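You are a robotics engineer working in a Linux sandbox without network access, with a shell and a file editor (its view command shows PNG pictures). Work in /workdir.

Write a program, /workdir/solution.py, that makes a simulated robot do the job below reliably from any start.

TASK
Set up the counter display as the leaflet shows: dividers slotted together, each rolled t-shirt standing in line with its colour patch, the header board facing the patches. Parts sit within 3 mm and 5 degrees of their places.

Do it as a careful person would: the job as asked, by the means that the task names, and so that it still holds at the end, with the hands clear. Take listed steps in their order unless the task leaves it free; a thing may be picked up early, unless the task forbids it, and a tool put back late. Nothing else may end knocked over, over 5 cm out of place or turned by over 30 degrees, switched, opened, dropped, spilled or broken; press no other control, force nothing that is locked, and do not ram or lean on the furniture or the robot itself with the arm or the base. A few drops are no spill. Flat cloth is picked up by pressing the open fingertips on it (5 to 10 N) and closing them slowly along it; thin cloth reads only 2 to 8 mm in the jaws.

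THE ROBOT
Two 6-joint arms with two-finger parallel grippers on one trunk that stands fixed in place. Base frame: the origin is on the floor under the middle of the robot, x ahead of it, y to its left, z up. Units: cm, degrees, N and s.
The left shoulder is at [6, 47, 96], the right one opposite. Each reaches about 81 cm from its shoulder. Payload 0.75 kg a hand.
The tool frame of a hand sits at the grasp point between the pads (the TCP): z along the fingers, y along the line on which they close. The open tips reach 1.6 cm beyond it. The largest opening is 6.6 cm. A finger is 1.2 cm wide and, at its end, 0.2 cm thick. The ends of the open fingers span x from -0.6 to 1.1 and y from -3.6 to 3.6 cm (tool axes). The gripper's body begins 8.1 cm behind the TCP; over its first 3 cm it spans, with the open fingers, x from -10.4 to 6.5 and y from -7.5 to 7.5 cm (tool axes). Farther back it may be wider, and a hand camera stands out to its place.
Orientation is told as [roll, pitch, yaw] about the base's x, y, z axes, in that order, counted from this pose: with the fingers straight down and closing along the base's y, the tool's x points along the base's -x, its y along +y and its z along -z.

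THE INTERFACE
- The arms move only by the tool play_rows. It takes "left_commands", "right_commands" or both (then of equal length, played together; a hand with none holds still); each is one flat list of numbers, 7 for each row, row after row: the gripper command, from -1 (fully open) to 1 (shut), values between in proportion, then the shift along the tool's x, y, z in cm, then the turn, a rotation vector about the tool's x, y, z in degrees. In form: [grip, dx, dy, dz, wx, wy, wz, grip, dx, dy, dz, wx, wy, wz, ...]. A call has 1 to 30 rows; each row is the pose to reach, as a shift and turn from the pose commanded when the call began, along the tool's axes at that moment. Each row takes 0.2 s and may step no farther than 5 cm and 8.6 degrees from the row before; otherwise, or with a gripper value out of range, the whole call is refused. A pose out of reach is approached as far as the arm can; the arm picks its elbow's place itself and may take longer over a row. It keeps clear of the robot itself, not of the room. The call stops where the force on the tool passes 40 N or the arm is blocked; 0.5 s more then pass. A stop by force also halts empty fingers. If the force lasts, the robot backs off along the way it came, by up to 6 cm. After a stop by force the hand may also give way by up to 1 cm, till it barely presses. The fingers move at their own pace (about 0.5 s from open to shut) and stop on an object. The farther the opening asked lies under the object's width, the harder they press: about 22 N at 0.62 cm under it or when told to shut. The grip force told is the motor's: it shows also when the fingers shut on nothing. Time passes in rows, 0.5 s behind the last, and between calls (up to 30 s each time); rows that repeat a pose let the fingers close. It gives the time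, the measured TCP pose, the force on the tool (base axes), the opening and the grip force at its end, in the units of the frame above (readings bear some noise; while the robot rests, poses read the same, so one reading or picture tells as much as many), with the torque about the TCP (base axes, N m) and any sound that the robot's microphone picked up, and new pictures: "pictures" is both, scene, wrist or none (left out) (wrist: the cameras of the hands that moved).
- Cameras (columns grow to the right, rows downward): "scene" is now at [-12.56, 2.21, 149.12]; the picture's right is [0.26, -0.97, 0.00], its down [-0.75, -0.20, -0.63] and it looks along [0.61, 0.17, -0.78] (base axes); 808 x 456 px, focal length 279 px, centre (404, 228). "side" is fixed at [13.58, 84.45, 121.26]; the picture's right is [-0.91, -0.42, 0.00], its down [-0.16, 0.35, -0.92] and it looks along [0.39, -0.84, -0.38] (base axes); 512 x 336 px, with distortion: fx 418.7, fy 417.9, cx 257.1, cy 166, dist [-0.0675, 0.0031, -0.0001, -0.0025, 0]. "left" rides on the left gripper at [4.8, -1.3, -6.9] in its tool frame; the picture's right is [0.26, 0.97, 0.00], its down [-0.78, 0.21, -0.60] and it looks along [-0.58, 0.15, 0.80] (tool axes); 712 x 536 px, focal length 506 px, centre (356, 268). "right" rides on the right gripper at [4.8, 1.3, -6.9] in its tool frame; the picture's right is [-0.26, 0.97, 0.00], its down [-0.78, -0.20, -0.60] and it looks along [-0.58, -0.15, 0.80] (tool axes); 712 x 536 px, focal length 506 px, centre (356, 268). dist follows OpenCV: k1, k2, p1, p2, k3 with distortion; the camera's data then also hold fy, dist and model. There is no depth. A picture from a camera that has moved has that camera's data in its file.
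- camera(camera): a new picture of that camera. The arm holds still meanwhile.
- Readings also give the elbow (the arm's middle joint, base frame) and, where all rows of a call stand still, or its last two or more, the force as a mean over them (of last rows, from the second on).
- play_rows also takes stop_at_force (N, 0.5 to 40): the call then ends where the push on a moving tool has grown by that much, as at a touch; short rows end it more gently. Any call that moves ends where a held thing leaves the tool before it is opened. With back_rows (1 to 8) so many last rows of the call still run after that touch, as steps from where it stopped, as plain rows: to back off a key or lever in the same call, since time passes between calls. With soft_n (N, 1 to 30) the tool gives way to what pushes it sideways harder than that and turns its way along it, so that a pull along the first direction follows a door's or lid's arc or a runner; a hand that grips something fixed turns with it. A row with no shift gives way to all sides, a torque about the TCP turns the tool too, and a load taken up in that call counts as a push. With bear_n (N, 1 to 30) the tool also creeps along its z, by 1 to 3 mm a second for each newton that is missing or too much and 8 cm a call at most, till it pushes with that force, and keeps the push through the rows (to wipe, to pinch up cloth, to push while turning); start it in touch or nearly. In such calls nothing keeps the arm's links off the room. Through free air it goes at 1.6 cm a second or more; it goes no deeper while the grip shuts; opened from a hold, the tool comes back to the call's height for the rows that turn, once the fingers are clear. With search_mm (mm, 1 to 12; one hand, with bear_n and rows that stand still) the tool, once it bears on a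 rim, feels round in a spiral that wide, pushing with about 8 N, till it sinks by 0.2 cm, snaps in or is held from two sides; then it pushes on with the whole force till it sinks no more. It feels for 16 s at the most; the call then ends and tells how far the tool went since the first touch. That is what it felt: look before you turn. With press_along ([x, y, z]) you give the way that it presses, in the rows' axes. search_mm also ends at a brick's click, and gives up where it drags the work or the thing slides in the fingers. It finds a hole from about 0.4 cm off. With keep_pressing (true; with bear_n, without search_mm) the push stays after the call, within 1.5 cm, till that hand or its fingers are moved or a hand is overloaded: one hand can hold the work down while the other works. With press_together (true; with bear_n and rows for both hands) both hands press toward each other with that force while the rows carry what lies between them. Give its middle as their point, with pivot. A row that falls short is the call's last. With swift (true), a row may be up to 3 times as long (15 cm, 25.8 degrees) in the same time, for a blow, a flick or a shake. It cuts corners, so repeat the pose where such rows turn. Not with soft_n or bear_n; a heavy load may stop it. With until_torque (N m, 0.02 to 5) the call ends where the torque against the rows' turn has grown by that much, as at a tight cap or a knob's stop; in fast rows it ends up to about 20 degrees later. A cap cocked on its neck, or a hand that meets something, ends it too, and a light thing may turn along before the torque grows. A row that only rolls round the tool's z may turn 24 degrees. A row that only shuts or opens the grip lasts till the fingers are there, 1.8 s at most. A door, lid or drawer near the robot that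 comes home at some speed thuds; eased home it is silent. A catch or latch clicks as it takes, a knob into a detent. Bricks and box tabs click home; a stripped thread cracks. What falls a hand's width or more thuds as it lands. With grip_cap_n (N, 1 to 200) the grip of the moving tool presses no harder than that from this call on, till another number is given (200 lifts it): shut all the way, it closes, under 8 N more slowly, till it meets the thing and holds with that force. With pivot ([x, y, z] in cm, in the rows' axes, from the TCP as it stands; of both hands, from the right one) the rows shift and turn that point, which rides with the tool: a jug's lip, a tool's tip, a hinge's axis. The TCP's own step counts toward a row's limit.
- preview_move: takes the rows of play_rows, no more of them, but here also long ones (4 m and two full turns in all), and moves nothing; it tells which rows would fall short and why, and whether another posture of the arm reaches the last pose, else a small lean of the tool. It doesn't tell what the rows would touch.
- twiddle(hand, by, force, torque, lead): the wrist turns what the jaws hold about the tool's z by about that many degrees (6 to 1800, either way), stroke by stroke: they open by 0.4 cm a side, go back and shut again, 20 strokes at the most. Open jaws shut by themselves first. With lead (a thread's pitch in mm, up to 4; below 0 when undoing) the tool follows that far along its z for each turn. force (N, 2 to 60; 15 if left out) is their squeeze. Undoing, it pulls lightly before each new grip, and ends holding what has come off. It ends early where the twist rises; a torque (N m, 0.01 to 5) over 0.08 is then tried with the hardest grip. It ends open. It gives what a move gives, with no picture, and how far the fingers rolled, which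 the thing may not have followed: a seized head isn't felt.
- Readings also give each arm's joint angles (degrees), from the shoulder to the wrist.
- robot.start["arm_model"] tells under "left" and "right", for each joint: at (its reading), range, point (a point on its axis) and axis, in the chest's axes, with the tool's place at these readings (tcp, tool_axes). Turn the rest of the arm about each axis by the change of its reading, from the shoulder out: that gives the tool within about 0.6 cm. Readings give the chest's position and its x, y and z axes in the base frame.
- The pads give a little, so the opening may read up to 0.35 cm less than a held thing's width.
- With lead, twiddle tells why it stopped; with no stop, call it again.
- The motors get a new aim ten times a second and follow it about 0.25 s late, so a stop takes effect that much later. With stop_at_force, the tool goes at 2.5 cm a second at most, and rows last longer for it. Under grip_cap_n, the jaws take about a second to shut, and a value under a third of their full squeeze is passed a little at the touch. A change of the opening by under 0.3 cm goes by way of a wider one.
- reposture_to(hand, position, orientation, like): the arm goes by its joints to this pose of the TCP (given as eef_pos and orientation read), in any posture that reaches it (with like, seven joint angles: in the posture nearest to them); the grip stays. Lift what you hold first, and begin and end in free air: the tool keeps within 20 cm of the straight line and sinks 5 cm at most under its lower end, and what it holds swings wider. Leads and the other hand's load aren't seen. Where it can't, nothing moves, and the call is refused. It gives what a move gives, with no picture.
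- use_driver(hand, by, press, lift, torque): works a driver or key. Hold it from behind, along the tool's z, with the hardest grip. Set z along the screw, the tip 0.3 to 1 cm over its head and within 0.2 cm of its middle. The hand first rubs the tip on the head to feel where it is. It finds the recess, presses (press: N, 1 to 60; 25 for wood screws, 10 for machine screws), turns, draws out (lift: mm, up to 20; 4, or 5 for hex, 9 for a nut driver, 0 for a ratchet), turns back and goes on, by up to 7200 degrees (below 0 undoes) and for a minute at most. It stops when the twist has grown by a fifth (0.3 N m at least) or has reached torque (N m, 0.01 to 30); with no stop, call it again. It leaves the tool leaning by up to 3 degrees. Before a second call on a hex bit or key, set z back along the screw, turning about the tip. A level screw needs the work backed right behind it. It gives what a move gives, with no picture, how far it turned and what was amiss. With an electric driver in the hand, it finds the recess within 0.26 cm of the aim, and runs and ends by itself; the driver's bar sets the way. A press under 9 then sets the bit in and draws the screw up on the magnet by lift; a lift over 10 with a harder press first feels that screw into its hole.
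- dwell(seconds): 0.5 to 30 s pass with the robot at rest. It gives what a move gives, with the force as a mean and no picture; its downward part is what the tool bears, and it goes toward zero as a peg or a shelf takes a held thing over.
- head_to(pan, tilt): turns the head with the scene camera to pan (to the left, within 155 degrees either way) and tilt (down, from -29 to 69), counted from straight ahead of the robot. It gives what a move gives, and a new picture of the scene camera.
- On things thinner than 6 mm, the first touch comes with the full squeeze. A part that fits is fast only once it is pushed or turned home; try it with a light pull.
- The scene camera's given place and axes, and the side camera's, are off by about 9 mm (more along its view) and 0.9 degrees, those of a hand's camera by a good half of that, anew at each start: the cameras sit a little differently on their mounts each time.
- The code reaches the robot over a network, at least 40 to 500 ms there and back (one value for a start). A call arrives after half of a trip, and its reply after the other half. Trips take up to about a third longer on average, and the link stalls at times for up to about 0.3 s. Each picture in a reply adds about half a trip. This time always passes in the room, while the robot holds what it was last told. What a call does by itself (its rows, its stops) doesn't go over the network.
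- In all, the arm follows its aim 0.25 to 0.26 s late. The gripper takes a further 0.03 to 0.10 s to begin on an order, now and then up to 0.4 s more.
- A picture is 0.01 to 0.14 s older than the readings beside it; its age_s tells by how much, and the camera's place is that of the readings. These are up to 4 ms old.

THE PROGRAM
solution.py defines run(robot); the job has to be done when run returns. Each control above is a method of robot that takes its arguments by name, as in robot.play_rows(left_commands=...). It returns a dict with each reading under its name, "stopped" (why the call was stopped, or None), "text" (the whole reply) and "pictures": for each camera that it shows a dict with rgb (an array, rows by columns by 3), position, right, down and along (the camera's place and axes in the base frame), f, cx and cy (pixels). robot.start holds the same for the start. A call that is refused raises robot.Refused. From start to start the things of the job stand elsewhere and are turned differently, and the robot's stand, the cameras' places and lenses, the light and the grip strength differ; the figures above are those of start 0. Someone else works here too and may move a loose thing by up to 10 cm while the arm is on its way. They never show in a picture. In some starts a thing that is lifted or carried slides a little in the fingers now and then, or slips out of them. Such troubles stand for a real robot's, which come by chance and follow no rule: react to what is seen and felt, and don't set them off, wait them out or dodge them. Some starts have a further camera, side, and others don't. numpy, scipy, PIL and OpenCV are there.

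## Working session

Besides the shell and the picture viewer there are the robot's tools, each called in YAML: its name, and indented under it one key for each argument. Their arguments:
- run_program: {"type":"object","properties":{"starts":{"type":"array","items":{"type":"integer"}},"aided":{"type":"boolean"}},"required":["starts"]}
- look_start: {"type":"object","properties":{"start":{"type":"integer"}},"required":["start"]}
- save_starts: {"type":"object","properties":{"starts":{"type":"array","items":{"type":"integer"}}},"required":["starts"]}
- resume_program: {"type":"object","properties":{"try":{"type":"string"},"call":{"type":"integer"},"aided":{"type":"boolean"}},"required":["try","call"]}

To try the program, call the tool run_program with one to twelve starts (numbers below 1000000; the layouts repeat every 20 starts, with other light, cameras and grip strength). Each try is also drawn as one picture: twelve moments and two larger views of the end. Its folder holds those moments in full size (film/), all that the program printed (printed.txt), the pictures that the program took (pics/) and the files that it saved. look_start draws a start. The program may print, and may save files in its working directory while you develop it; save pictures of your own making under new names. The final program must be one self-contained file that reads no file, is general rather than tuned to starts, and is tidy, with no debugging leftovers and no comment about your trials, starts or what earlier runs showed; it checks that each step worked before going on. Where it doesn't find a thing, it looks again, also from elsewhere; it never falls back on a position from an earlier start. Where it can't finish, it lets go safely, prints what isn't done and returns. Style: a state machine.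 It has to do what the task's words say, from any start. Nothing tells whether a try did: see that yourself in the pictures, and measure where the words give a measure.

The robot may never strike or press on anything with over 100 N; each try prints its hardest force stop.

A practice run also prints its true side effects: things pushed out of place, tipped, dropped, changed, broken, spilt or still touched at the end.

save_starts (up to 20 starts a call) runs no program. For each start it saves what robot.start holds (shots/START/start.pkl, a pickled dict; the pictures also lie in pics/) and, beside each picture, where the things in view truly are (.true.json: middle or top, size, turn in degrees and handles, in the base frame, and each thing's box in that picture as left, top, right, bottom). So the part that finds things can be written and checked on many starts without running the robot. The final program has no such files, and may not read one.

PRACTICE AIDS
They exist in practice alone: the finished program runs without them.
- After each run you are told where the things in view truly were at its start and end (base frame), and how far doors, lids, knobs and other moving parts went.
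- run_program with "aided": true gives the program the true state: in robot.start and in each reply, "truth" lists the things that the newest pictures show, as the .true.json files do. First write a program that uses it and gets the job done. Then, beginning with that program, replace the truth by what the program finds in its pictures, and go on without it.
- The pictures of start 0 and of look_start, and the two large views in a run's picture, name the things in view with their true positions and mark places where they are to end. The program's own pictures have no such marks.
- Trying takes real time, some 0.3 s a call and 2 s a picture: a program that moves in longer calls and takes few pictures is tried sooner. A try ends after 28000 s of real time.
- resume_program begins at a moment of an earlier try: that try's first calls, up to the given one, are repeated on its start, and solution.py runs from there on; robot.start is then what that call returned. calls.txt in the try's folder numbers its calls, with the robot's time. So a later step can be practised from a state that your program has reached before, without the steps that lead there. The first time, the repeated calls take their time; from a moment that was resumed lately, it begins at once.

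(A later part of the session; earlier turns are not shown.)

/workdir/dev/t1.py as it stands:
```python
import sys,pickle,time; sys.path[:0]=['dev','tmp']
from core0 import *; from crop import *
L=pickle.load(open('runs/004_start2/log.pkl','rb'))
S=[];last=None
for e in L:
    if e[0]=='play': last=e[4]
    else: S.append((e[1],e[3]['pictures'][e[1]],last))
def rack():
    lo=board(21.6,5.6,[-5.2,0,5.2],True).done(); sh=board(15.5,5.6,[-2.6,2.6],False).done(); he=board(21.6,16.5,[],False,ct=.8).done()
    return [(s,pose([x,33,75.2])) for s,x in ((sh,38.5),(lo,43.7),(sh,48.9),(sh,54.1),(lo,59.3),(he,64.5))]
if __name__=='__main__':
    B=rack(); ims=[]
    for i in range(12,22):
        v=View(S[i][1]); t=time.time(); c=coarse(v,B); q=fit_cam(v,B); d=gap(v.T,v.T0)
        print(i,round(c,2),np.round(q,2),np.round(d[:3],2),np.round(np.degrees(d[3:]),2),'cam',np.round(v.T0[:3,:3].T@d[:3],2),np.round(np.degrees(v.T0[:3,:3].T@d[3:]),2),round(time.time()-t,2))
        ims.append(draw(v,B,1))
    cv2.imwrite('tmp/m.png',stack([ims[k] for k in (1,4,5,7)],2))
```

View /workdir/tmp/m.png

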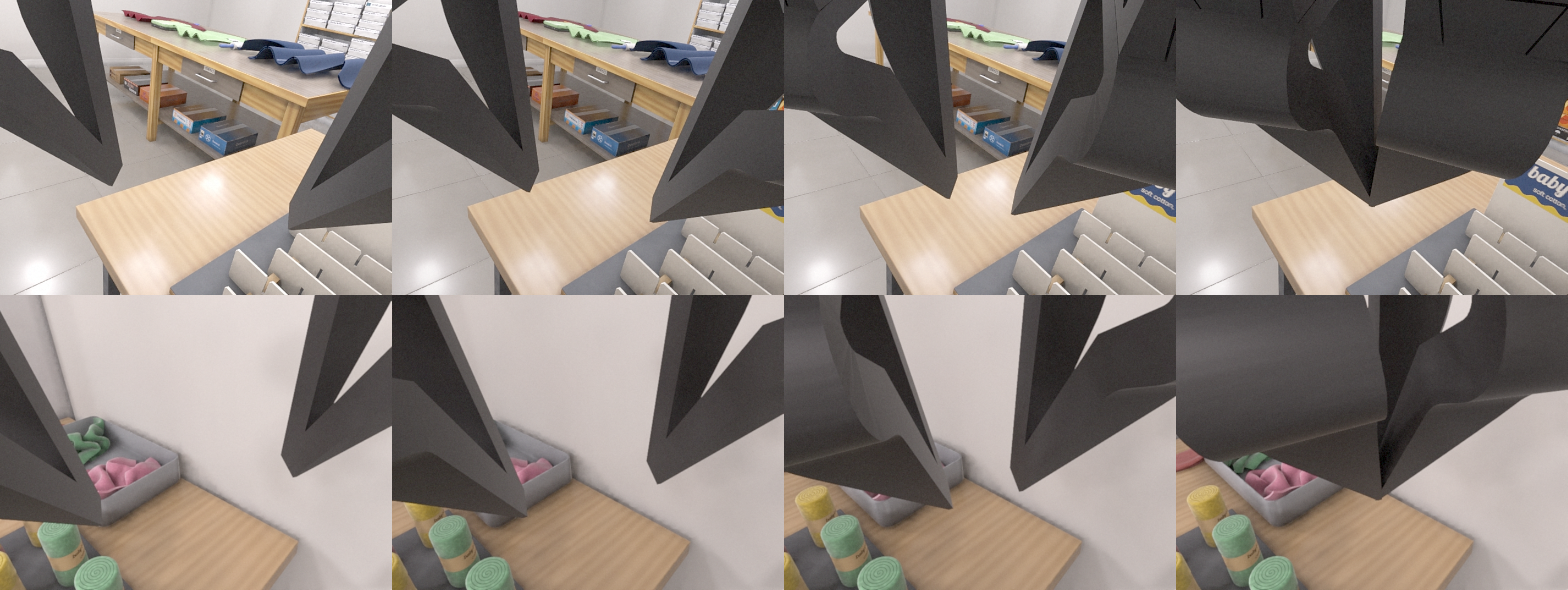

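```bash
cd /workdir && ls -la . dev tmp runs && cat dev/core0.py
```

```text
.:
total 36
drwxr-xr-x  8 agent agent 4096 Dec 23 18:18 .
drwxr-xr-x 22 root  root  4096 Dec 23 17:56 ..
drwxr-xr-x  2 agent agent 4096 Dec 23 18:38 dev
drwxr-xr-x  2 agent agent 4096 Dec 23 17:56 pics
drwxr-xr-x 11 agent agent 4096 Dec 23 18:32 runs
drwxr-xr-x 22 agent agent 4096 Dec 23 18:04 shots
-rw-r--r--  1 agent agent 3921 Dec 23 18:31 solution.py
drwxr-xr-x  3 agent agent 4096 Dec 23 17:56 start0
drwxr-xr-x  3 agent agent 4096 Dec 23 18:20 tmp

dev:
total 56
drwxr-xr-x 2 agent agent 4096 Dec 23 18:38 .
drwxr-xr-x 8 agent agent 4096 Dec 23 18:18 ..
-rw-r--r-- 1 agent agent 9084 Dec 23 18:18 core0.py
-rw-r--r-- 1 agent agent 1063 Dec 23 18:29 kin0.py
-rw-r--r-- 1 agent agent  964 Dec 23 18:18 t1.py
-rw-r--r-- 1 agent agent  549 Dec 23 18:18 t2.py
-rw-r--r-- 1 agent agent 4090 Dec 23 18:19 t3.py
-rw-r--r-- 1 agent agent 2232 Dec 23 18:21 t4.py
-rw-r--r-- 1 agent agent 1200 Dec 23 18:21 t5.py
-rw-r--r-- 1 agent agent  921 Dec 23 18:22 t6.py
-rw-r--r-- 1 agent agent  810 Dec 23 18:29 t7.py
-rw-r--r-- 1 agent agent 2175 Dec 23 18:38 t8.py

runs:
total 44
drwxr-xr-x 11 agent agent 4096 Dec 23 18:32 .
drwxr-xr-x  8 agent agent 4096 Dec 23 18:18 ..
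drwxr-xr-x  3 agent agent 4096 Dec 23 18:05 002_start2
drwxr-xr-x  4 agent agent 4096 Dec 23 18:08 003_start2
drwxr-xr-x  4 agent agent 4096 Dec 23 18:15 004_start2
drwxr-xr-x  4 agent agent 4096 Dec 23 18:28 005_start2
drwxr-xr-x  4 agent agent 4096 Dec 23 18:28 005_start6
drwxr-xr-x  4 agent agent 4096 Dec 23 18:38 006_start16
drwxr-xr-x  4 agent agent 4096 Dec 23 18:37 006_start6
drwxr-xr-x  4 agent agent 4096 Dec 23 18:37 006_start7
drwxr-xr-x  4 agent agent 4096 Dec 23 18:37 006_start8

tmp:
total 177360
drwxr-xr-x 3 agent agent      4096 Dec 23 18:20 .
drwxr-xr-x 8 agent agent      4096 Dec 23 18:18 ..
-rw-r--r-- 1 agent agent 161063081 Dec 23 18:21 V.pkl
-rw-r--r-- 1 agent agent     28974 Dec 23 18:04 all.txt
-rw-r--r-- 1 agent agent       960 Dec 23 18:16 crop.py
drwxr-xr-x 2 agent agent      4096 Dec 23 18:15 e2
-rw-r--r-- 1 agent agent      1664 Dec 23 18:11 lib0.py
-rw-r--r-- 1 agent agent   1379040 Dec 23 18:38 m.png
-rw-r--r-- 1 agent agent   4471758 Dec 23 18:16 m2.png
-rw-r--r-- 1 agent agent       711 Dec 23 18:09 mont.py
-rw-r--r-- 1 agent agent      1039 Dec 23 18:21 p.pkl
-rw-r--r-- 1 agent agent      1178 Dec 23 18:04 sheet.py
-rw-r--r-- 1 agent agent       449 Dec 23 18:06 sheet2.py
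-rw-r--r-- 1 agent agent   3370493 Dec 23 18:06 sheet_left.png
-rw-r--r-- 1 agent agent   5691541 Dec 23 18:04 sheet_scene0.png
-rw-r--r-- 1 agent agent   5561684 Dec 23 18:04 sheet_scene1.png
import numpy as np, cv2
from scipy.spatial.transform import Rotation as Rot
def pose(p=(0,0,0),R=None):
    T=np.eye(4); T[:3,3]=p
    if R is not None: T[:3,:3]=R
    return T
def inv(T):
    return pose(-T[:3,:3].T@T[:3,3],T[:3,:3].T)
def rz(a): return Rot.from_euler('z',a,degrees=True).as_matrix()
def apply(T,P): return np.asarray(P)@T[:3,:3].T+T[:3,3]
def nudge(T,d):
    return pose(T[:3,3]+d[:3],Rot.from_rotvec(d[3:]).as_matrix()@T[:3,:3])
def gap(A,B):
    return np.r_[A[:3,3]-B[:3,3],Rot.from_matrix(A[:3,:3]@B[:3,:3].T).as_rotvec()]
class Shape:
    def __init__(s): s.edges=[]; s.solids=[]; s.n=None
    def lift(s,poly,axis,w):
        P=np.asarray(poly,float); Q=np.insert(P,axis,w,axis=1); return Q
    def prism(s,poly,axis,lo,hi,edges=True,solid=True,tag=''):
        P=np.asarray(poly,float)
        if np.sum(P[:,0]*np.roll(P[:,1],-1)-P[:,1]*np.roll(P[:,0],-1))<0: P=P[::-1]
        d=np.roll(P,-1,0)-P; n=s.lift(np.c_[d[:,1],-d[:,0]]/np.linalg.norm(d,axis=1)[:,None],axis,0)
        A,B=s.lift(P,axis,lo),s.lift(P,axis,hi); e=np.eye(3)[axis]
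        if edges:
            for i in range(len(P)):
                j=(i+1)%len(P)
                s.edges+= [(A[i],A[j],n[i],-e,tag),(B[i],B[j],n[i],e,tag),(A[j],B[j],n[i],n[j],tag)]
        if solid:
            s.solids.append(np.vstack([np.c_[n,(n*A).sum(1)],np.r_[-e,-lo],np.r_[e,hi]]))
    def box(s,x0,x1,y0,y1,z0,z1,**k): s.prism([(x0,y0),(x1,y0),(x1,y1),(x0,y1)],2,z0,z1,**k)
    def line(s,a,b,n1,n2=None,tag=''): s.edges.append((np.array(a,float),np.array(b,float),np.array(n1,float),np.array(n1 if n2 is None else n2,float),tag))
    def done(s,step=.4,n=None):
        if n is None: n=[int(np.linalg.norm(e[1]-e[0])/step) for e in s.edges]
        s.n=n; P=[];Tn=[];N1=[];N2=[];I=[]
        for i,((a,b,n1,n2,tag),k) in enumerate(zip(s.edges,n)):
            for t in (np.arange(k)+.5)/max(k,1):
                P.append(a+(b-a)*t);Tn.append((b-a)/np.linalg.norm(b-a));N1.append(n1);N2.append(n2);I.append(i)
        s.P,s.Tn,s.N1,s.N2,s.I=map(np.array,(P,Tn,N1,N2,I)); return s
    def samples(s,eye):
        v=eye-s.P; v/=np.linalg.norm(v,axis=1)[:,None]
        ok=np.maximum((v*s.N1).sum(1),(v*s.N2).sum(1))>0.03
        return s.P[ok],s.Tn[ok],np.nonzero(ok)[0]
    def hides(s,eye,Q):
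        hid=np.zeros(len(Q),bool); D=Q-eye; L=np.linalg.norm(D,axis=1)
        for pl in s.solids:
            a=pl[:,3]-.01-pl[:,:3]@eye; b=D@pl[:,:3].T
            with np.errstate(divide='ignore',invalid='ignore'): t=a/b
            t0=np.where(b<0,t,0).max(1); t1=np.where(b>=0,t,1).min(1)
            hid|=(t0<np.minimum(t1,1))
        return hid
def board(L,H,notches,up,c=.3,nw=.38,nd=2.8,nc=.3,ct=.3,th=.3):
    s=Shape(); h=L/2
    edge=[(-h,c if not up else ct),(-h+(c if not up else ct),0)]
    for y in notches: edge+=[(y-nw/2-nc,0),(y-nw/2,nc),(y-nw/2,nd),(y+nw/2,nd),(y+nw/2,nc),(y+nw/2+nc,0)]
    k=c if not up else ct; m=ct if not up else c
    edge+=[(h-k,0),(h,k),(h,H-m),(h-m,H),(-h+m,H),(-h,H-m)]
    if up: edge=[(y,H-z) for y,z in edge]
    s.prism(edge,0,-th/2,th/2,solid=False)
    xs=[-h]+[y+k*nw/2 for y in notches for k in(-1,1)]+[h]
    for a,b in zip(xs[::2],xs[1::2]): s.box(-th/2,th/2,a,b,0,H,edges=False)
    if notches: s.box(-th/2,th/2,-h,h,*((0,H-nd) if up else (nd,H)),edges=False)
    return s
class Cyl:
    def __init__(s,r=2.2,h=9.,b=.3): s.r,s.h,s.b=r,h,b; s.sol=Shape(); a=np.arange(16)*np.pi/8; s.sol.prism(np.c_[np.cos(a),np.sin(a)]*(r-.1),2,.1,h-.1,edges=False)
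    def hides(s,eye,Q): return s.sol.hides(eye,Q)
    def samples(s,eye):
        r,h,b=s.r,s.h,s.b; P=[];T=[]
        d=np.hypot(*eye[:2]); az=np.arctan2(eye[1],eye[0])
        if d>r:
            for k in(-1,1):
                a=az+k*np.arccos(r/d)
                for z in np.arange(.6,h-.5,.4): P.append((r*np.cos(a),r*np.sin(a),z));T.append((0,0,1))
        for a in np.arange(36)*np.pi/18:
            u=np.array([np.cos(a),np.sin(a),0])
            for z,sg in((b,-1),(h-b,1)):
                c=u*(r-b)+[0,0,z]; v=eye-c; vr,vz=v@u,v[2]*sg
                if vr*vz<0:
                    n=(abs(vz)*u+[0,0,sg*abs(vr)])/np.hypot(vr,vz)
                    P.append(c+b*n);T.append((-u[1],u[0],0))
        return np.array(P),np.array(T,float),np.arange(len(P))
class View:
    def __init__(s,pic):
        s.rgb=pic['rgb']; s.f=pic['f']; s.c=np.array([pic['cx'],pic['cy']])-.5
        R=Rot.from_matrix(np.c_[pic['right'],pic['down'],pic['along']]).as_matrix()
        s.T=pose(pic['position'],R); s.T0=s.T.copy()
        s.im=cv2.GaussianBlur(s.rgb.astype(np.float32),(0,0),.7); s.mask=None
    def proj(s,P):
        Q=apply(inv(s.T),P); return Q[:,:2]/Q[:,2:]*s.f+s.c,Q[:,2]
    def ray(s,u):
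        d=s.T[:3,:3]@np.r_[(np.array(u)-s.c)/s.f,1]; return d/np.linalg.norm(d)
def visible(v,bodies,which=None,margin=4):
    out=[]; eye=v.T[:3,3]
    for k,(sh,T) in enumerate(bodies):
        if which is not None and k not in which: continue
        P,Tn,idx=sh.samples(apply(inv(T),eye))
        if not len(P): continue
        W=apply(T,P); u,z=v.proj(W); H,Wd=v.rgb.shape[:2]
        ok=(z>1)&(u[:,0]>margin)&(u[:,0]<Wd-1-margin)&(u[:,1]>margin)&(u[:,1]<H-1-margin)
        if v.mask is not None:
            ui=np.clip(np.round(u),0,[Wd-1,H-1]).astype(int); ok&=~v.mask[ui[:,1],ui[:,0]]
        W,Tn,idx,u=W[ok],Tn[ok],idx[ok],u[ok]
        ok=np.ones(len(W),bool)
        for s2,T2 in bodies:
            if ok.any(): Ti=inv(T2); ok[ok]&=~s2.hides(apply(Ti,eye),apply(Ti,W[ok]))
        W,Tn,idx,u=W[ok],Tn[ok]@T[:3,:3].T,idx[ok],u[ok]
        t=v.proj(W+.01*Tn)[0]-u; t/=np.linalg.norm(t,axis=1)[:,None]+1e-12
        out.append((np.full(len(W),k),idx,W,u,np.c_[-t[:,1],t[:,0]]))
    return [np.concatenate(x) for x in zip(*out)]
def candidates(v,u,n,r,K=5):
    o=np.arange(-r-2,r+3,1.); t=np.c_[n[:,1],-n[:,0]]; prof=0
    for a in(-2,-1,0,1,2):
        X=(u[:,None]+o[None,:,None]*n[:,None]+a*t[:,None]).astype(np.float32)
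        prof=prof+cv2.remap(v.im,X[...,0],X[...,1],cv2.INTER_CUBIC,borderMode=cv2.BORDER_REPLICATE)/5
    g=np.linalg.norm(prof[:,2:]-prof[:,:-2],axis=2)/2
    a,b,c=g[:,:-2],g[:,1:-1],g[:,2:]
    pk=np.where((b>a)&(b>=c),b,0); d=o[2:-2]+np.clip(.5*(a-c)/np.minimum(a-2*b+c,-1e-6),-.5,.5)
    j=np.argsort(-pk,1)[:,:K]; pk=np.take_along_axis(pk,j,1)
    return np.take_along_axis(d,j,1),pk**2/(pk**2+6**2)
def jac(v,W,n):
    Q=apply(inv(v.T),W); g=np.c_[n,-(n*Q[:,:2]).sum(1)/Q[:,2]]*(v.f/Q[:,2:])
    return g@v.T[:3,:3].T
def em(J,D,Wt,info,mu,starts,sig):
    X=starts.copy()
    for s in sig:
        e=D[None]-(X@J.T)[:,:,None]; p=Wt[None]*np.exp(-.5*(e/s)**2); L=p.sum(2)+.15
        w=p.sum(2)/L/s**2*.25; r=(p*e).sum(2)/L/s**2*.25
        H=np.einsum('sn,ni,nj->sij',w,J,J,optimize=True)+info
        X=X+np.linalg.solve(H,(r@J-(X-mu)@info)[:,:,None])[:,:,0]
    sc=.25*np.log(L).sum(1)-.5*(((X-mu)@info)*(X-mu)).sum(1); b=np.argmax(sc)
    return X[b],H[b],(p.sum(2)/L)[b],((p*e).sum(2)/(p.sum(2)+1e-9))[b]
def coarse(v,bodies,R=70,rolls=(-6,-4,-2,0,2,4,6)):
    k,idx,W,u,n=visible(v,bodies,margin=-30)
    im=cv2.resize(cv2.GaussianBlur(v.im,(0,0),1.),None,fx=.5,fy=.5,interpolation=cv2.INTER_AREA)
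    gx=cv2.Sobel(im,cv2.CV_32F,1,0)/8; gy=cv2.Sobel(im,cv2.CV_32F,0,1)/8
    maps=[];r=R//2;pad=r+60
    mag=np.linalg.norm(np.concatenate([gx,gy],2),axis=2)
    for b in range(12):
        a=b*np.pi/12; g=np.linalg.norm(gx*np.cos(a)+gy*np.sin(a),axis=2)
        m=(g/(mag+1e-3))**8*g/(g+8)
        if v.mask is not None: m*=~v.mask[::2,::2]
        m=cv2.GaussianBlur(m,(0,0),1.2); maps.append(np.pad(m,pad))
    best=(-1,)
    for ro in rolls:
        a=np.radians(ro); M=np.array([[np.cos(a),-np.sin(a)],[np.sin(a),np.cos(a)]])
        U=np.round(((u-v.c)@M.T+v.c)/2).astype(int)+pad; B=np.round((np.arctan2(n[:,1],n[:,0])+a)/(np.pi/12)).astype(int)%12
        acc=np.zeros((2*r+1,2*r+1),np.float32)
        for (x,y),b in zip(U,B): acc+=maps[b][y-r:y+r+1,x-r:x+r+1]
        y,x=np.unravel_index(acc.argmax(),acc.shape)
        if acc.max()>best[0]: best=(acc.max(),a,(x-r)*2,(y-r)*2)
    _,a,dx,dy=best
    v.T[:3,:3]=v.T[:3,:3]@Rot.from_rotvec([dy/v.f,-dx/v.f,0]).as_matrix()@Rot.from_rotvec([0,0,-a]).as_matrix()
    return best[0]/len(u)
def fit_cam(v,bodies,sp=1.,sr=3.,sched=((20,(8,6,5,4,3,2,2,1.5),24),(8,(3,2,2,1.5,1,1),12),(3,(1,1,.7,.7),1),(3,(.7,.7,.7),1))):
    rng=np.random.default_rng(0); Tp=v.T.copy()
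    info=np.diag(1/np.r_[[sp]*3,[np.radians(sr)]*3]**2)
    for r,sig,S in sched:
        k,idx,W,u,n=visible(v,bodies); D,Wt=candidates(v,u,n,r); g=jac(v,W,n)
        J=-np.c_[g,np.cross(W-v.T[:3,3],g)]
        C=np.linalg.inv(J.T@J/len(J)/(r/6)**2+info); st=rng.multivariate_normal(np.zeros(6),C,S); st[0]=0
        x,H,w,e=em(J,D,Wt,info,gap(Tp,v.T),st,sig); v.T=nudge(v.T,x)
    return (w>.5).mean(),np.sqrt((w*e*e).sum()/w.sum()),len(w)
def draw(v,bodies,s=2):
    k,idx,W,u,n=visible(v,bodies)
    im=cv2.resize(v.rgb[:,:,::-1].copy(),None,fx=s,fy=s,interpolation=cv2.INTER_CUBIC)
    for p in u: cv2.circle(im,tuple(np.round(((p+.5)*s-.5)*16).astype(int)),14,(0,0,255),-1,cv2.LINE_AA,4)
    return cv2.rotate(im,cv2.ROTATE_180)
```

```bash
cd /workdir && cat dev/kin0.py dev/t3.py dev/t8.py solution.py
```

```text
import sys,pickle; sys.path[:0]=['dev','tmp']
from core0 import *
np.set_printoptions(precision=2,suppress=True,linewidth=220)
R0=np.diag([-1.,1,-1])
def rpy(a): return Rot.from_euler('xyz',a,degrees=True).as_matrix()@R0
class Kin:
    def __init__(s,m):
        J=[0,1,3,4,5,6]; s.at=np.radians(np.array(m['at'])[J]); s.ax=np.array(m['axis'])[J]; s.ax/=np.linalg.norm(s.ax,axis=1)[:,None]; s.pt=np.array(m['point'])[J]+[0,0,96]
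        s.T=pose(np.array(m['tcp'])+[0,0,96],Rot.from_matrix(np.array(m['tool_axes']).T).as_matrix())
    def fk(s,q):
        T=np.eye(4); ax=[];pt=[]
        for j in range(6):
            a=T[:3,:3]@s.ax[j]; p=apply(T,s.pt[j]); ax.append(a);pt.append(p)
            R=Rot.from_rotvec(a*(q[j]-s.at[j])).as_matrix(); T=pose(p-R@p,R)@T
        return T@s.T,np.array(ax),np.array(pt)
    def ik(s,G,q):
        q=q.copy()
        for i in range(20):
            T,ax,pt=s.fk(q); J=np.vstack([np.cross(ax,T[:3,3]-pt).T,ax.T]); d=gap(G,T)
            q+=np.linalg.solve(J,d)
            if np.abs(d).max()<1e-5: break
        return q,J
import sys,pickle,time; sys.path[:0]=['dev','tmp']
from t1 import *
P0=dict(hx=8.75,hy=11.45,H=6.0,tf=.6,tb=.6,ts=.6,fl=.4,pt=.5,g1=-2.95,g2=2.5,gw=.38,gb=.4,pc=.3,ch=.3,pH=6.0,
  pw=2.0,pz0=2.2,pz1=3.8,pp=5.3,lw=10.6,lz0=1.4,lz1=4.6,
  np_l=5.3,np_s=2.65,nw=.38,nd=2.85,nc=.3,c=.3,ct=.3,hc=.8,th=.3,Ll=21.6,Ls=15.5,Hd=5.6,by=6.2,bw=.6,bh=1.2)
def tray(p):
    g=type('P',(),p); s=Shape()
    s.box(-g.hx,-g.hx+g.tf,-g.hy,g.hy,0,g.H,edges=False); s.box(g.hx-g.tb,g.hx,-g.hy,g.hy,0,g.H,edges=False)
    s.box(-g.hx,g.hx,-g.hy,g.hy,0,g.fl,edges=False)
    X,Y,Z=np.eye(3); xf,xb=-g.hx+g.tf,g.hx-g.tb; yi=g.hy-g.ts-g.pt
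    for x,n in((-g.hx,-X),(g.hx,X)):
        s.line((x,-g.hy,g.H),(x,g.hy,g.H),n,Z,'top'); s.line((x,-g.hy,0),(x,g.hy,0),n,n,'foot')
    for x,n in((xf,X),(xb,-X)):
        s.line((x,-g.hy+g.ts,g.H),(x,g.hy-g.ts,g.H),n,Z,'rim'); s.line((x,-yi,g.fl),(x,yi,g.fl),n,n,'floor')
    for k in(-1,1):
        s.prism([(k*g.hy,0),(k*g.hy,g.H),(k*(g.hy-g.ts+g.ch),g.H),(k*(g.hy-g.ts),g.H-g.ch),(k*(g.hy-g.ts),0)],0,xf,xb,edges=False)
        s.line((-g.hx,k*g.hy,g.H),(g.hx,k*g.hy,g.H),k*Y,Z,'top'); s.line((-g.hx,k*g.hy,0),(g.hx,k*g.hy,0),k*Y,k*Y,'foot')
        s.line((xf,k*(g.hy-g.ts+g.ch),g.H),(xb,k*(g.hy-g.ts+g.ch),g.H),Z,Z,'bevel')
        for x,n in((-g.hx,-X),(g.hx,X)): s.line((x,k*g.hy,0),(x,k*g.hy,g.H),n,k*Y,'corner')
        xs=[xf,g.g1-g.gw/2,g.g1+g.gw/2,g.g2-g.gw/2,g.g2+g.gw/2,xb-g.gb]
        for i,(a,b) in enumerate(zip(xs[::2],xs[1::2])):
            c0=g.pc if i else 1e-3
            s.prism([(a,g.fl),(b,g.fl),(b,g.pH-g.pc),(b-g.pc,g.pH),(a+c0,g.pH),(a,g.pH-c0)],1,*sorted((k*yi,k*(yi+g.pt))),edges=False)
            s.line((a+c0,k*yi,g.pH),(b-g.pc,k*yi,g.pH),Z,-k*Y,'padtop'); s.line((a+c0,k*(yi+g.pt),g.pH),(b-g.pc,k*(yi+g.pt),g.pH),Z,Z,'padback')
            s.line((b,k*yi,g.fl),(b,k*yi,g.pH-g.pc),X,-k*Y,'groove')
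            if i: s.line((a,k*yi,g.fl),(a,k*yi,g.pH-g.pc),-X,-k*Y,'groove')
            s.line((b,k*yi,g.pH-g.pc),(b-g.pc,k*yi,g.pH),X+Z,-k*Y,'mouth'); s.line((b-g.pc,k*yi,g.pH),(b-g.pc,k*(yi+g.pt),g.pH),Z,Z,'mouth')
            if i: s.line((a,k*yi,g.pH-g.pc),(a+g.pc,k*yi,g.pH),Z-X,-k*Y,'mouth'); s.line((a+g.pc,k*yi,g.pH),(a+g.pc,k*(yi+g.pt),g.pH),Z,Z,'mouth')
    def rect(y0,y1,z0,z1,m,tag):
        x=-g.hx-.01
        for z in(z0,z1): s.line((x,y0+m,z),(x,y1-m,z),-X,-X,tag)
        for y in(y0,y1): s.line((x,y,z0+m),(x,y,z1-m),-X,-X,tag)
    for j in range(4): rect((j-1.5)*g.pp-g.pw,(j-1.5)*g.pp+g.pw,g.pz0,g.pz1,.2,'patch')
    rect(-g.lw,g.lw,g.lz0,g.lz1,0,'label')
    return s
def shapes(p,ns=None):
    g=type('P',(),p); k=dict(c=g.c,nw=g.nw,nd=g.nd,nc=g.nc,th=g.th)
    bars=Shape()
    for y in(-g.by,g.by): bars.box(37.3,65,33+y-g.bw,33+y+g.bw,75.2,75.2+g.bh,edges=False)
    bars.line((0,0,0),(1,0,0),(0,0,1))
    o=[tray(p),board(g.Ll,g.Hd,[-g.np_l,0,g.np_l],True,ct=g.ct,**k),board(g.Ls,g.Hd,[-g.np_s,g.np_s],False,ct=g.ct,**k),board(g.Ll,16.5,[],False,ct=g.hc,**k),bars]
    return [s.done(.2,None if ns is None else ns[i]) for i,s in enumerate(o)]
def world(sh,Tt):
    B=[(sh[0],Tt)]+[(sh[s],pose([x,33,75.2])) for s,x in ((2,38.5),(1,43.7),(2,48.9),(2,54.1),(1,59.3),(3,64.5))]+[(sh[4],np.eye(4))]
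    cy=Cyl()
    return B+[(cy,pose([x,y,75.2])) for x in(41.5,51.5,61.5) for y in(-13.5,-21.3,-29.1,-36.9)]
def fmask(views):
    g=np.max([cv2.GaussianBlur(v.rgb,(0,0),1.5).max(2) for v in views],0)
    return cv2.dilate((g<105).astype(np.uint8),np.ones((9,9)))>0
if __name__=='__main__':
    sh=shapes(P0); Tt=pose([51.5,3.55,75.2]); B=world(sh,Tt)
    ids=[2,3,4,5,6,7,8,9,10,11,12,13,14,15,16,17,18,19,20,21,34,35,37,38,39,40,33,23]
    V={i:View(S[i][1]) for i in ids}
    for c in('left','right'):
        m=fmask([V[i] for i in ids if S[i][0]==c])
        for i in ids:
            if S[i][0]==c: V[i].mask=m
    for i,v in V.items():
        c=coarse(v,B); q=fit_cam(v,B); d=gap(v.T,v.T0)
        print(i,round(c,2),np.round(q,2).tolist(),np.round(d[:3],2),np.round(np.degrees(d[3:]),2))
    pickle.dump(V,open('tmp/V.pkl','wb'))
    cv2.imwrite('tmp/m.png',stack([draw(V[k],B,1) for k in (3,8,7,20)],2))
from kin0 import *
JJ=[0,1,3,4,5,6]
def tq(T,ax,pt):
    pts=[pt[2],pt[4],T[:3,3]-12*T[:3,2],T[:3,3]-12*T[:3,2]-T[:3,0]]
    first=[2,4,6,6]
    F=np.array([[np.cross(p-pt[j],[0,0,-1])@ax[j] if j<f else 0 for p,f in zip(pts,first)] for j in range(6)])
    F[:,3]-=F[:,2]
    return F
D=[]
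for s in (6,7,8,16):
    st,log=pickle.load(open(f'runs/006_start{s}/log.pkl','rb'))
    for h,C,qc,sg,r in log:
        if qc is None: continue
        K=Kin(st['arm_model'][h]); T=pose(r[h+'_eef_pos'],rpy(r[h+'_orientation'])); q,J=K.ik(T,qc); _,ax,pt=K.fk(q)
        D.append((s,h,np.degrees(qc-q),sg,tq(T,ax,pt),np.degrees(q)))
lag=np.array([d[2] for d in D]); sg=np.array([d[3] for d in D]); F=np.array([d[4] for d in D]); S=np.array([d[0]*2+(d[1]=='left') for d in D]); Q=np.array([d[5] for d in D])
np.set_printoptions(precision=4)
for j in range(6):
    X=np.c_[F[:,j],sg[:,j]]; c=np.linalg.lstsq(X,lag[:,j],rcond=1e-6)[0]; e=lag[:,j]-X@c
    g=F[:,j]@c[:4]; X2=np.c_[X,sg[:,j]*np.abs(g),np.ones(len(X))]; c2=np.linalg.lstsq(X2,lag[:,j],rcond=1e-6)[0]; e2=lag[:,j]-X2@c2
    print(j,c,e.std().round(3),'|',c2,e2.std().round(3)); print('   per run d',np.array([(e*sg[:,j])[S==k].mean() for k in np.unique(S)]).round(2),'off',np.array([e[S==k].mean() for k in np.unique(S)]).round(2))
    if j in(1,2):
        o=3-j; print('   by other sign',[ (a,b,round(e[(sg[:,j]==a)&(sg[:,o]==b)].mean(),2),round(e[(sg[:,j]==a)&(sg[:,o]==b)].std(),2)) for a in(-1,1) for b in(-1,1)])
E=np.zeros_like(lag); Fr=F.copy(); Fr[np.abs(Fr)<.5]=0; Fr[:,3,:2]=0; Fr[:,4,:2]=0; Fr[:,5,:3]=0
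for j in range(6):
    X=np.c_[Fr[:,j],sg[:,j]]
    if j==1: X=np.c_[X,sg[:,j]*np.abs(Fr[:,1,2])]
    c=np.linalg.lstsq(X,lag[:,j],rcond=1e-6)[0]; E[:,j]=lag[:,j]-X@c; print(j,c,E[:,j].std())
print(np.corrcoef(E.T).round(2))
out=[]
i=0
for s in (6,7,8,16):
    st,log=pickle.load(open(f'runs/006_start{s}/log.pkl','rb'))
    for h,C,qc,sg_,r in log:
        if qc is None: continue
        K=Kin(st['arm_model'][h]); q,J=K.ik(C,qc); d=J@np.radians(E[i]); i+=1; u=C[:3,3]-[6,47 if h=='left' else -47,C[2,3]]; u/=np.linalg.norm(u)
        out.append([d[:3]@u,d[:3]@np.cross([0,0,1],u),d[2]])
print(np.std(out,0))
import numpy as np, cv2
from scipy.spatial.transform import Rotation as Rot
def pose(p=(0,0,0),R=None):
    T=np.eye(4); T[:3,3]=p
    if R is not None: T[:3,:3]=R
    return T
def inv(T):
    return pose(-T[:3,:3].T@T[:3,3],T[:3,:3].T)
def rz(a): return Rot.from_euler('z',a,degrees=True).as_matrix()
def apply(T,P): return np.asarray(P)@T[:3,:3].T+T[:3,3]
def nudge(T,d):
    return pose(T[:3,3]+d[:3],Rot.from_rotvec(d[3:]).as_matrix()@T[:3,:3])
def gap(A,B):
    return np.r_[A[:3,3]-B[:3,3],Rot.from_matrix(A[:3,:3]@B[:3,:3].T).as_rotvec()]
R0=np.diag([-1.,1,-1])
def rpy(a): return Rot.from_euler('xyz',a,degrees=True).as_matrix()@R0
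class Kin:
    def __init__(s,m):
        J=[0,1,3,4,5,6]; s.at=np.radians(np.array(m['at'])[J]); s.ax=np.array(m['axis'])[J]; s.ax/=np.linalg.norm(s.ax,axis=1)[:,None]; s.pt=np.array(m['point'])[J]+[0,0,96]
        s.T=pose(np.array(m['tcp'])+[0,0,96],Rot.from_matrix(np.array(m['tool_axes']).T).as_matrix())
    def fk(s,q):
        T=np.eye(4); ax=[];pt=[]
        for j in range(6):
            a=T[:3,:3]@s.ax[j]; p=apply(T,s.pt[j]); ax.append(a);pt.append(p)
            R=Rot.from_rotvec(a*(q[j]-s.at[j])).as_matrix(); T=pose(p-R@p,R)@T
        return T@s.T,np.array(ax),np.array(pt)
    def ik(s,G,q):
        q=q.copy()
        for i in range(20):
            T,ax,pt=s.fk(q); J=np.vstack([np.cross(ax,T[:3,3]-pt).T,ax.T]); d=gap(G,T)
            q+=np.linalg.solve(J,d)
            if np.abs(d).max()<1e-5: break
        return q,J
import pickle,time
SH={'left':np.array([6,47,96.]),'right':np.array([6,-47,96.])}
JJ=[0,1,3,4,5,6]
def run(robot):
    rng=np.random.default_rng(int(abs(robot.start['left_eef_pos'][0])*100)); log=[]
    K={h:Kin(robot.start['arm_model'][h]) for h in SH}; C={}; Q={}; G={h:-1 for h in SH}
    home={'left':([30,33,103],[0,0,-45]),'right':([30,-33,103],[0,0,45])}
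    for h in SH:
        r=robot.reposture_to(hand=h,position=home[h][0],orientation=home[h][1],like=robot.start[h+'_joint angles'])
        C[h]=pose(home[h][0],rpy(home[h][1])); Q[h]=K[h].ik(C[h],np.radians(np.array(r[h+'_joint angles'])[JJ]))[0]
    def play(h,Ts,pic=False):
        for i in range(0,len(Ts),30):
            rows=[]
            for T in Ts[i:i+30]:
                D=inv(C[h])@T; rows+=[G[h],*D[:3,3],*Rot.from_matrix(D[:3,:3]).as_rotvec(degrees=True)]
            r=robot.play_rows(**{h+'_commands':[float(x) for x in rows]},**({'pictures':'wrist'} if pic and i+30>=len(Ts) else {})); C[h]=T
            if r['stopped']: print(r['text'])
        return r
    def line(A,B):
        d=gap(B,A); n=int(max(np.linalg.norm(d[:3])/4,np.degrees(np.linalg.norm(d[3:]))/8))+1
        return [nudge(A,d*i/n) for i in range(1,n+1)]
    def visit(h,T,pic):
        q=Q[h]
        for X in line(C[h],T): q=K[h].ik(X,q)[0]
        sg=rng.choice([-1,1],6); a=np.radians([1.5,2.3,2.3,1.5,1.5,3.])*sg
        Ts=line(C[h],K[h].fk(q-a)[0]); Ts+=Ts[-1:]*2+[K[h].fk(q-a*(1-i/6))[0] for i in range(1,7)]+[T]*3
        r=play(h,Ts,pic); Q[h]=q; log.append((h,T,q,sg,r))
    for h,s in (('left',1),('right',-1)):
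        T0=C[h]
        for g in (-1,-.35,.3,1,-1):
            G[h]=g; T=pose([25,s*36,105],rpy([0,-25,s*35]))
            r=play(h,line(C[h],T)+[T]*4,True); log.append((h,T,None,None,r))
        Q[h]=K[h].ik(T0,Q[h])[0]; play(h,line(C[h],T0))
        n=0
        while n<34:
            tgt=np.array([rng.uniform(44,56),rng.uniform(0,36) if s>0 else rng.uniform(-32,8),80])
            yaw=-s*rng.uniform(-15,105) if s>0 else rng.uniform(-15,75); tilt=rng.uniform(-15,35); R=rpy([rng.uniform(-8,8),-tilt,yaw])
            al=R@[-.58,.15*s,.8]; p=tgt-al*rng.uniform(22,42)-R@[4.8,-1.3*s,-6.9]
            w=np.linalg.norm(p-20*R[:,2]-SH[h])
            if not(92<p[2]<104 and 28<p[0]<52 and w<58.5 and w>35 and -2<p[1]*s<45): continue
            visit(h,pose(p,R),n<22); n+=1
        play(h,line(C[h],T0))
    pickle.dump((robot.start,log),open('log.pkl','wb'))
```

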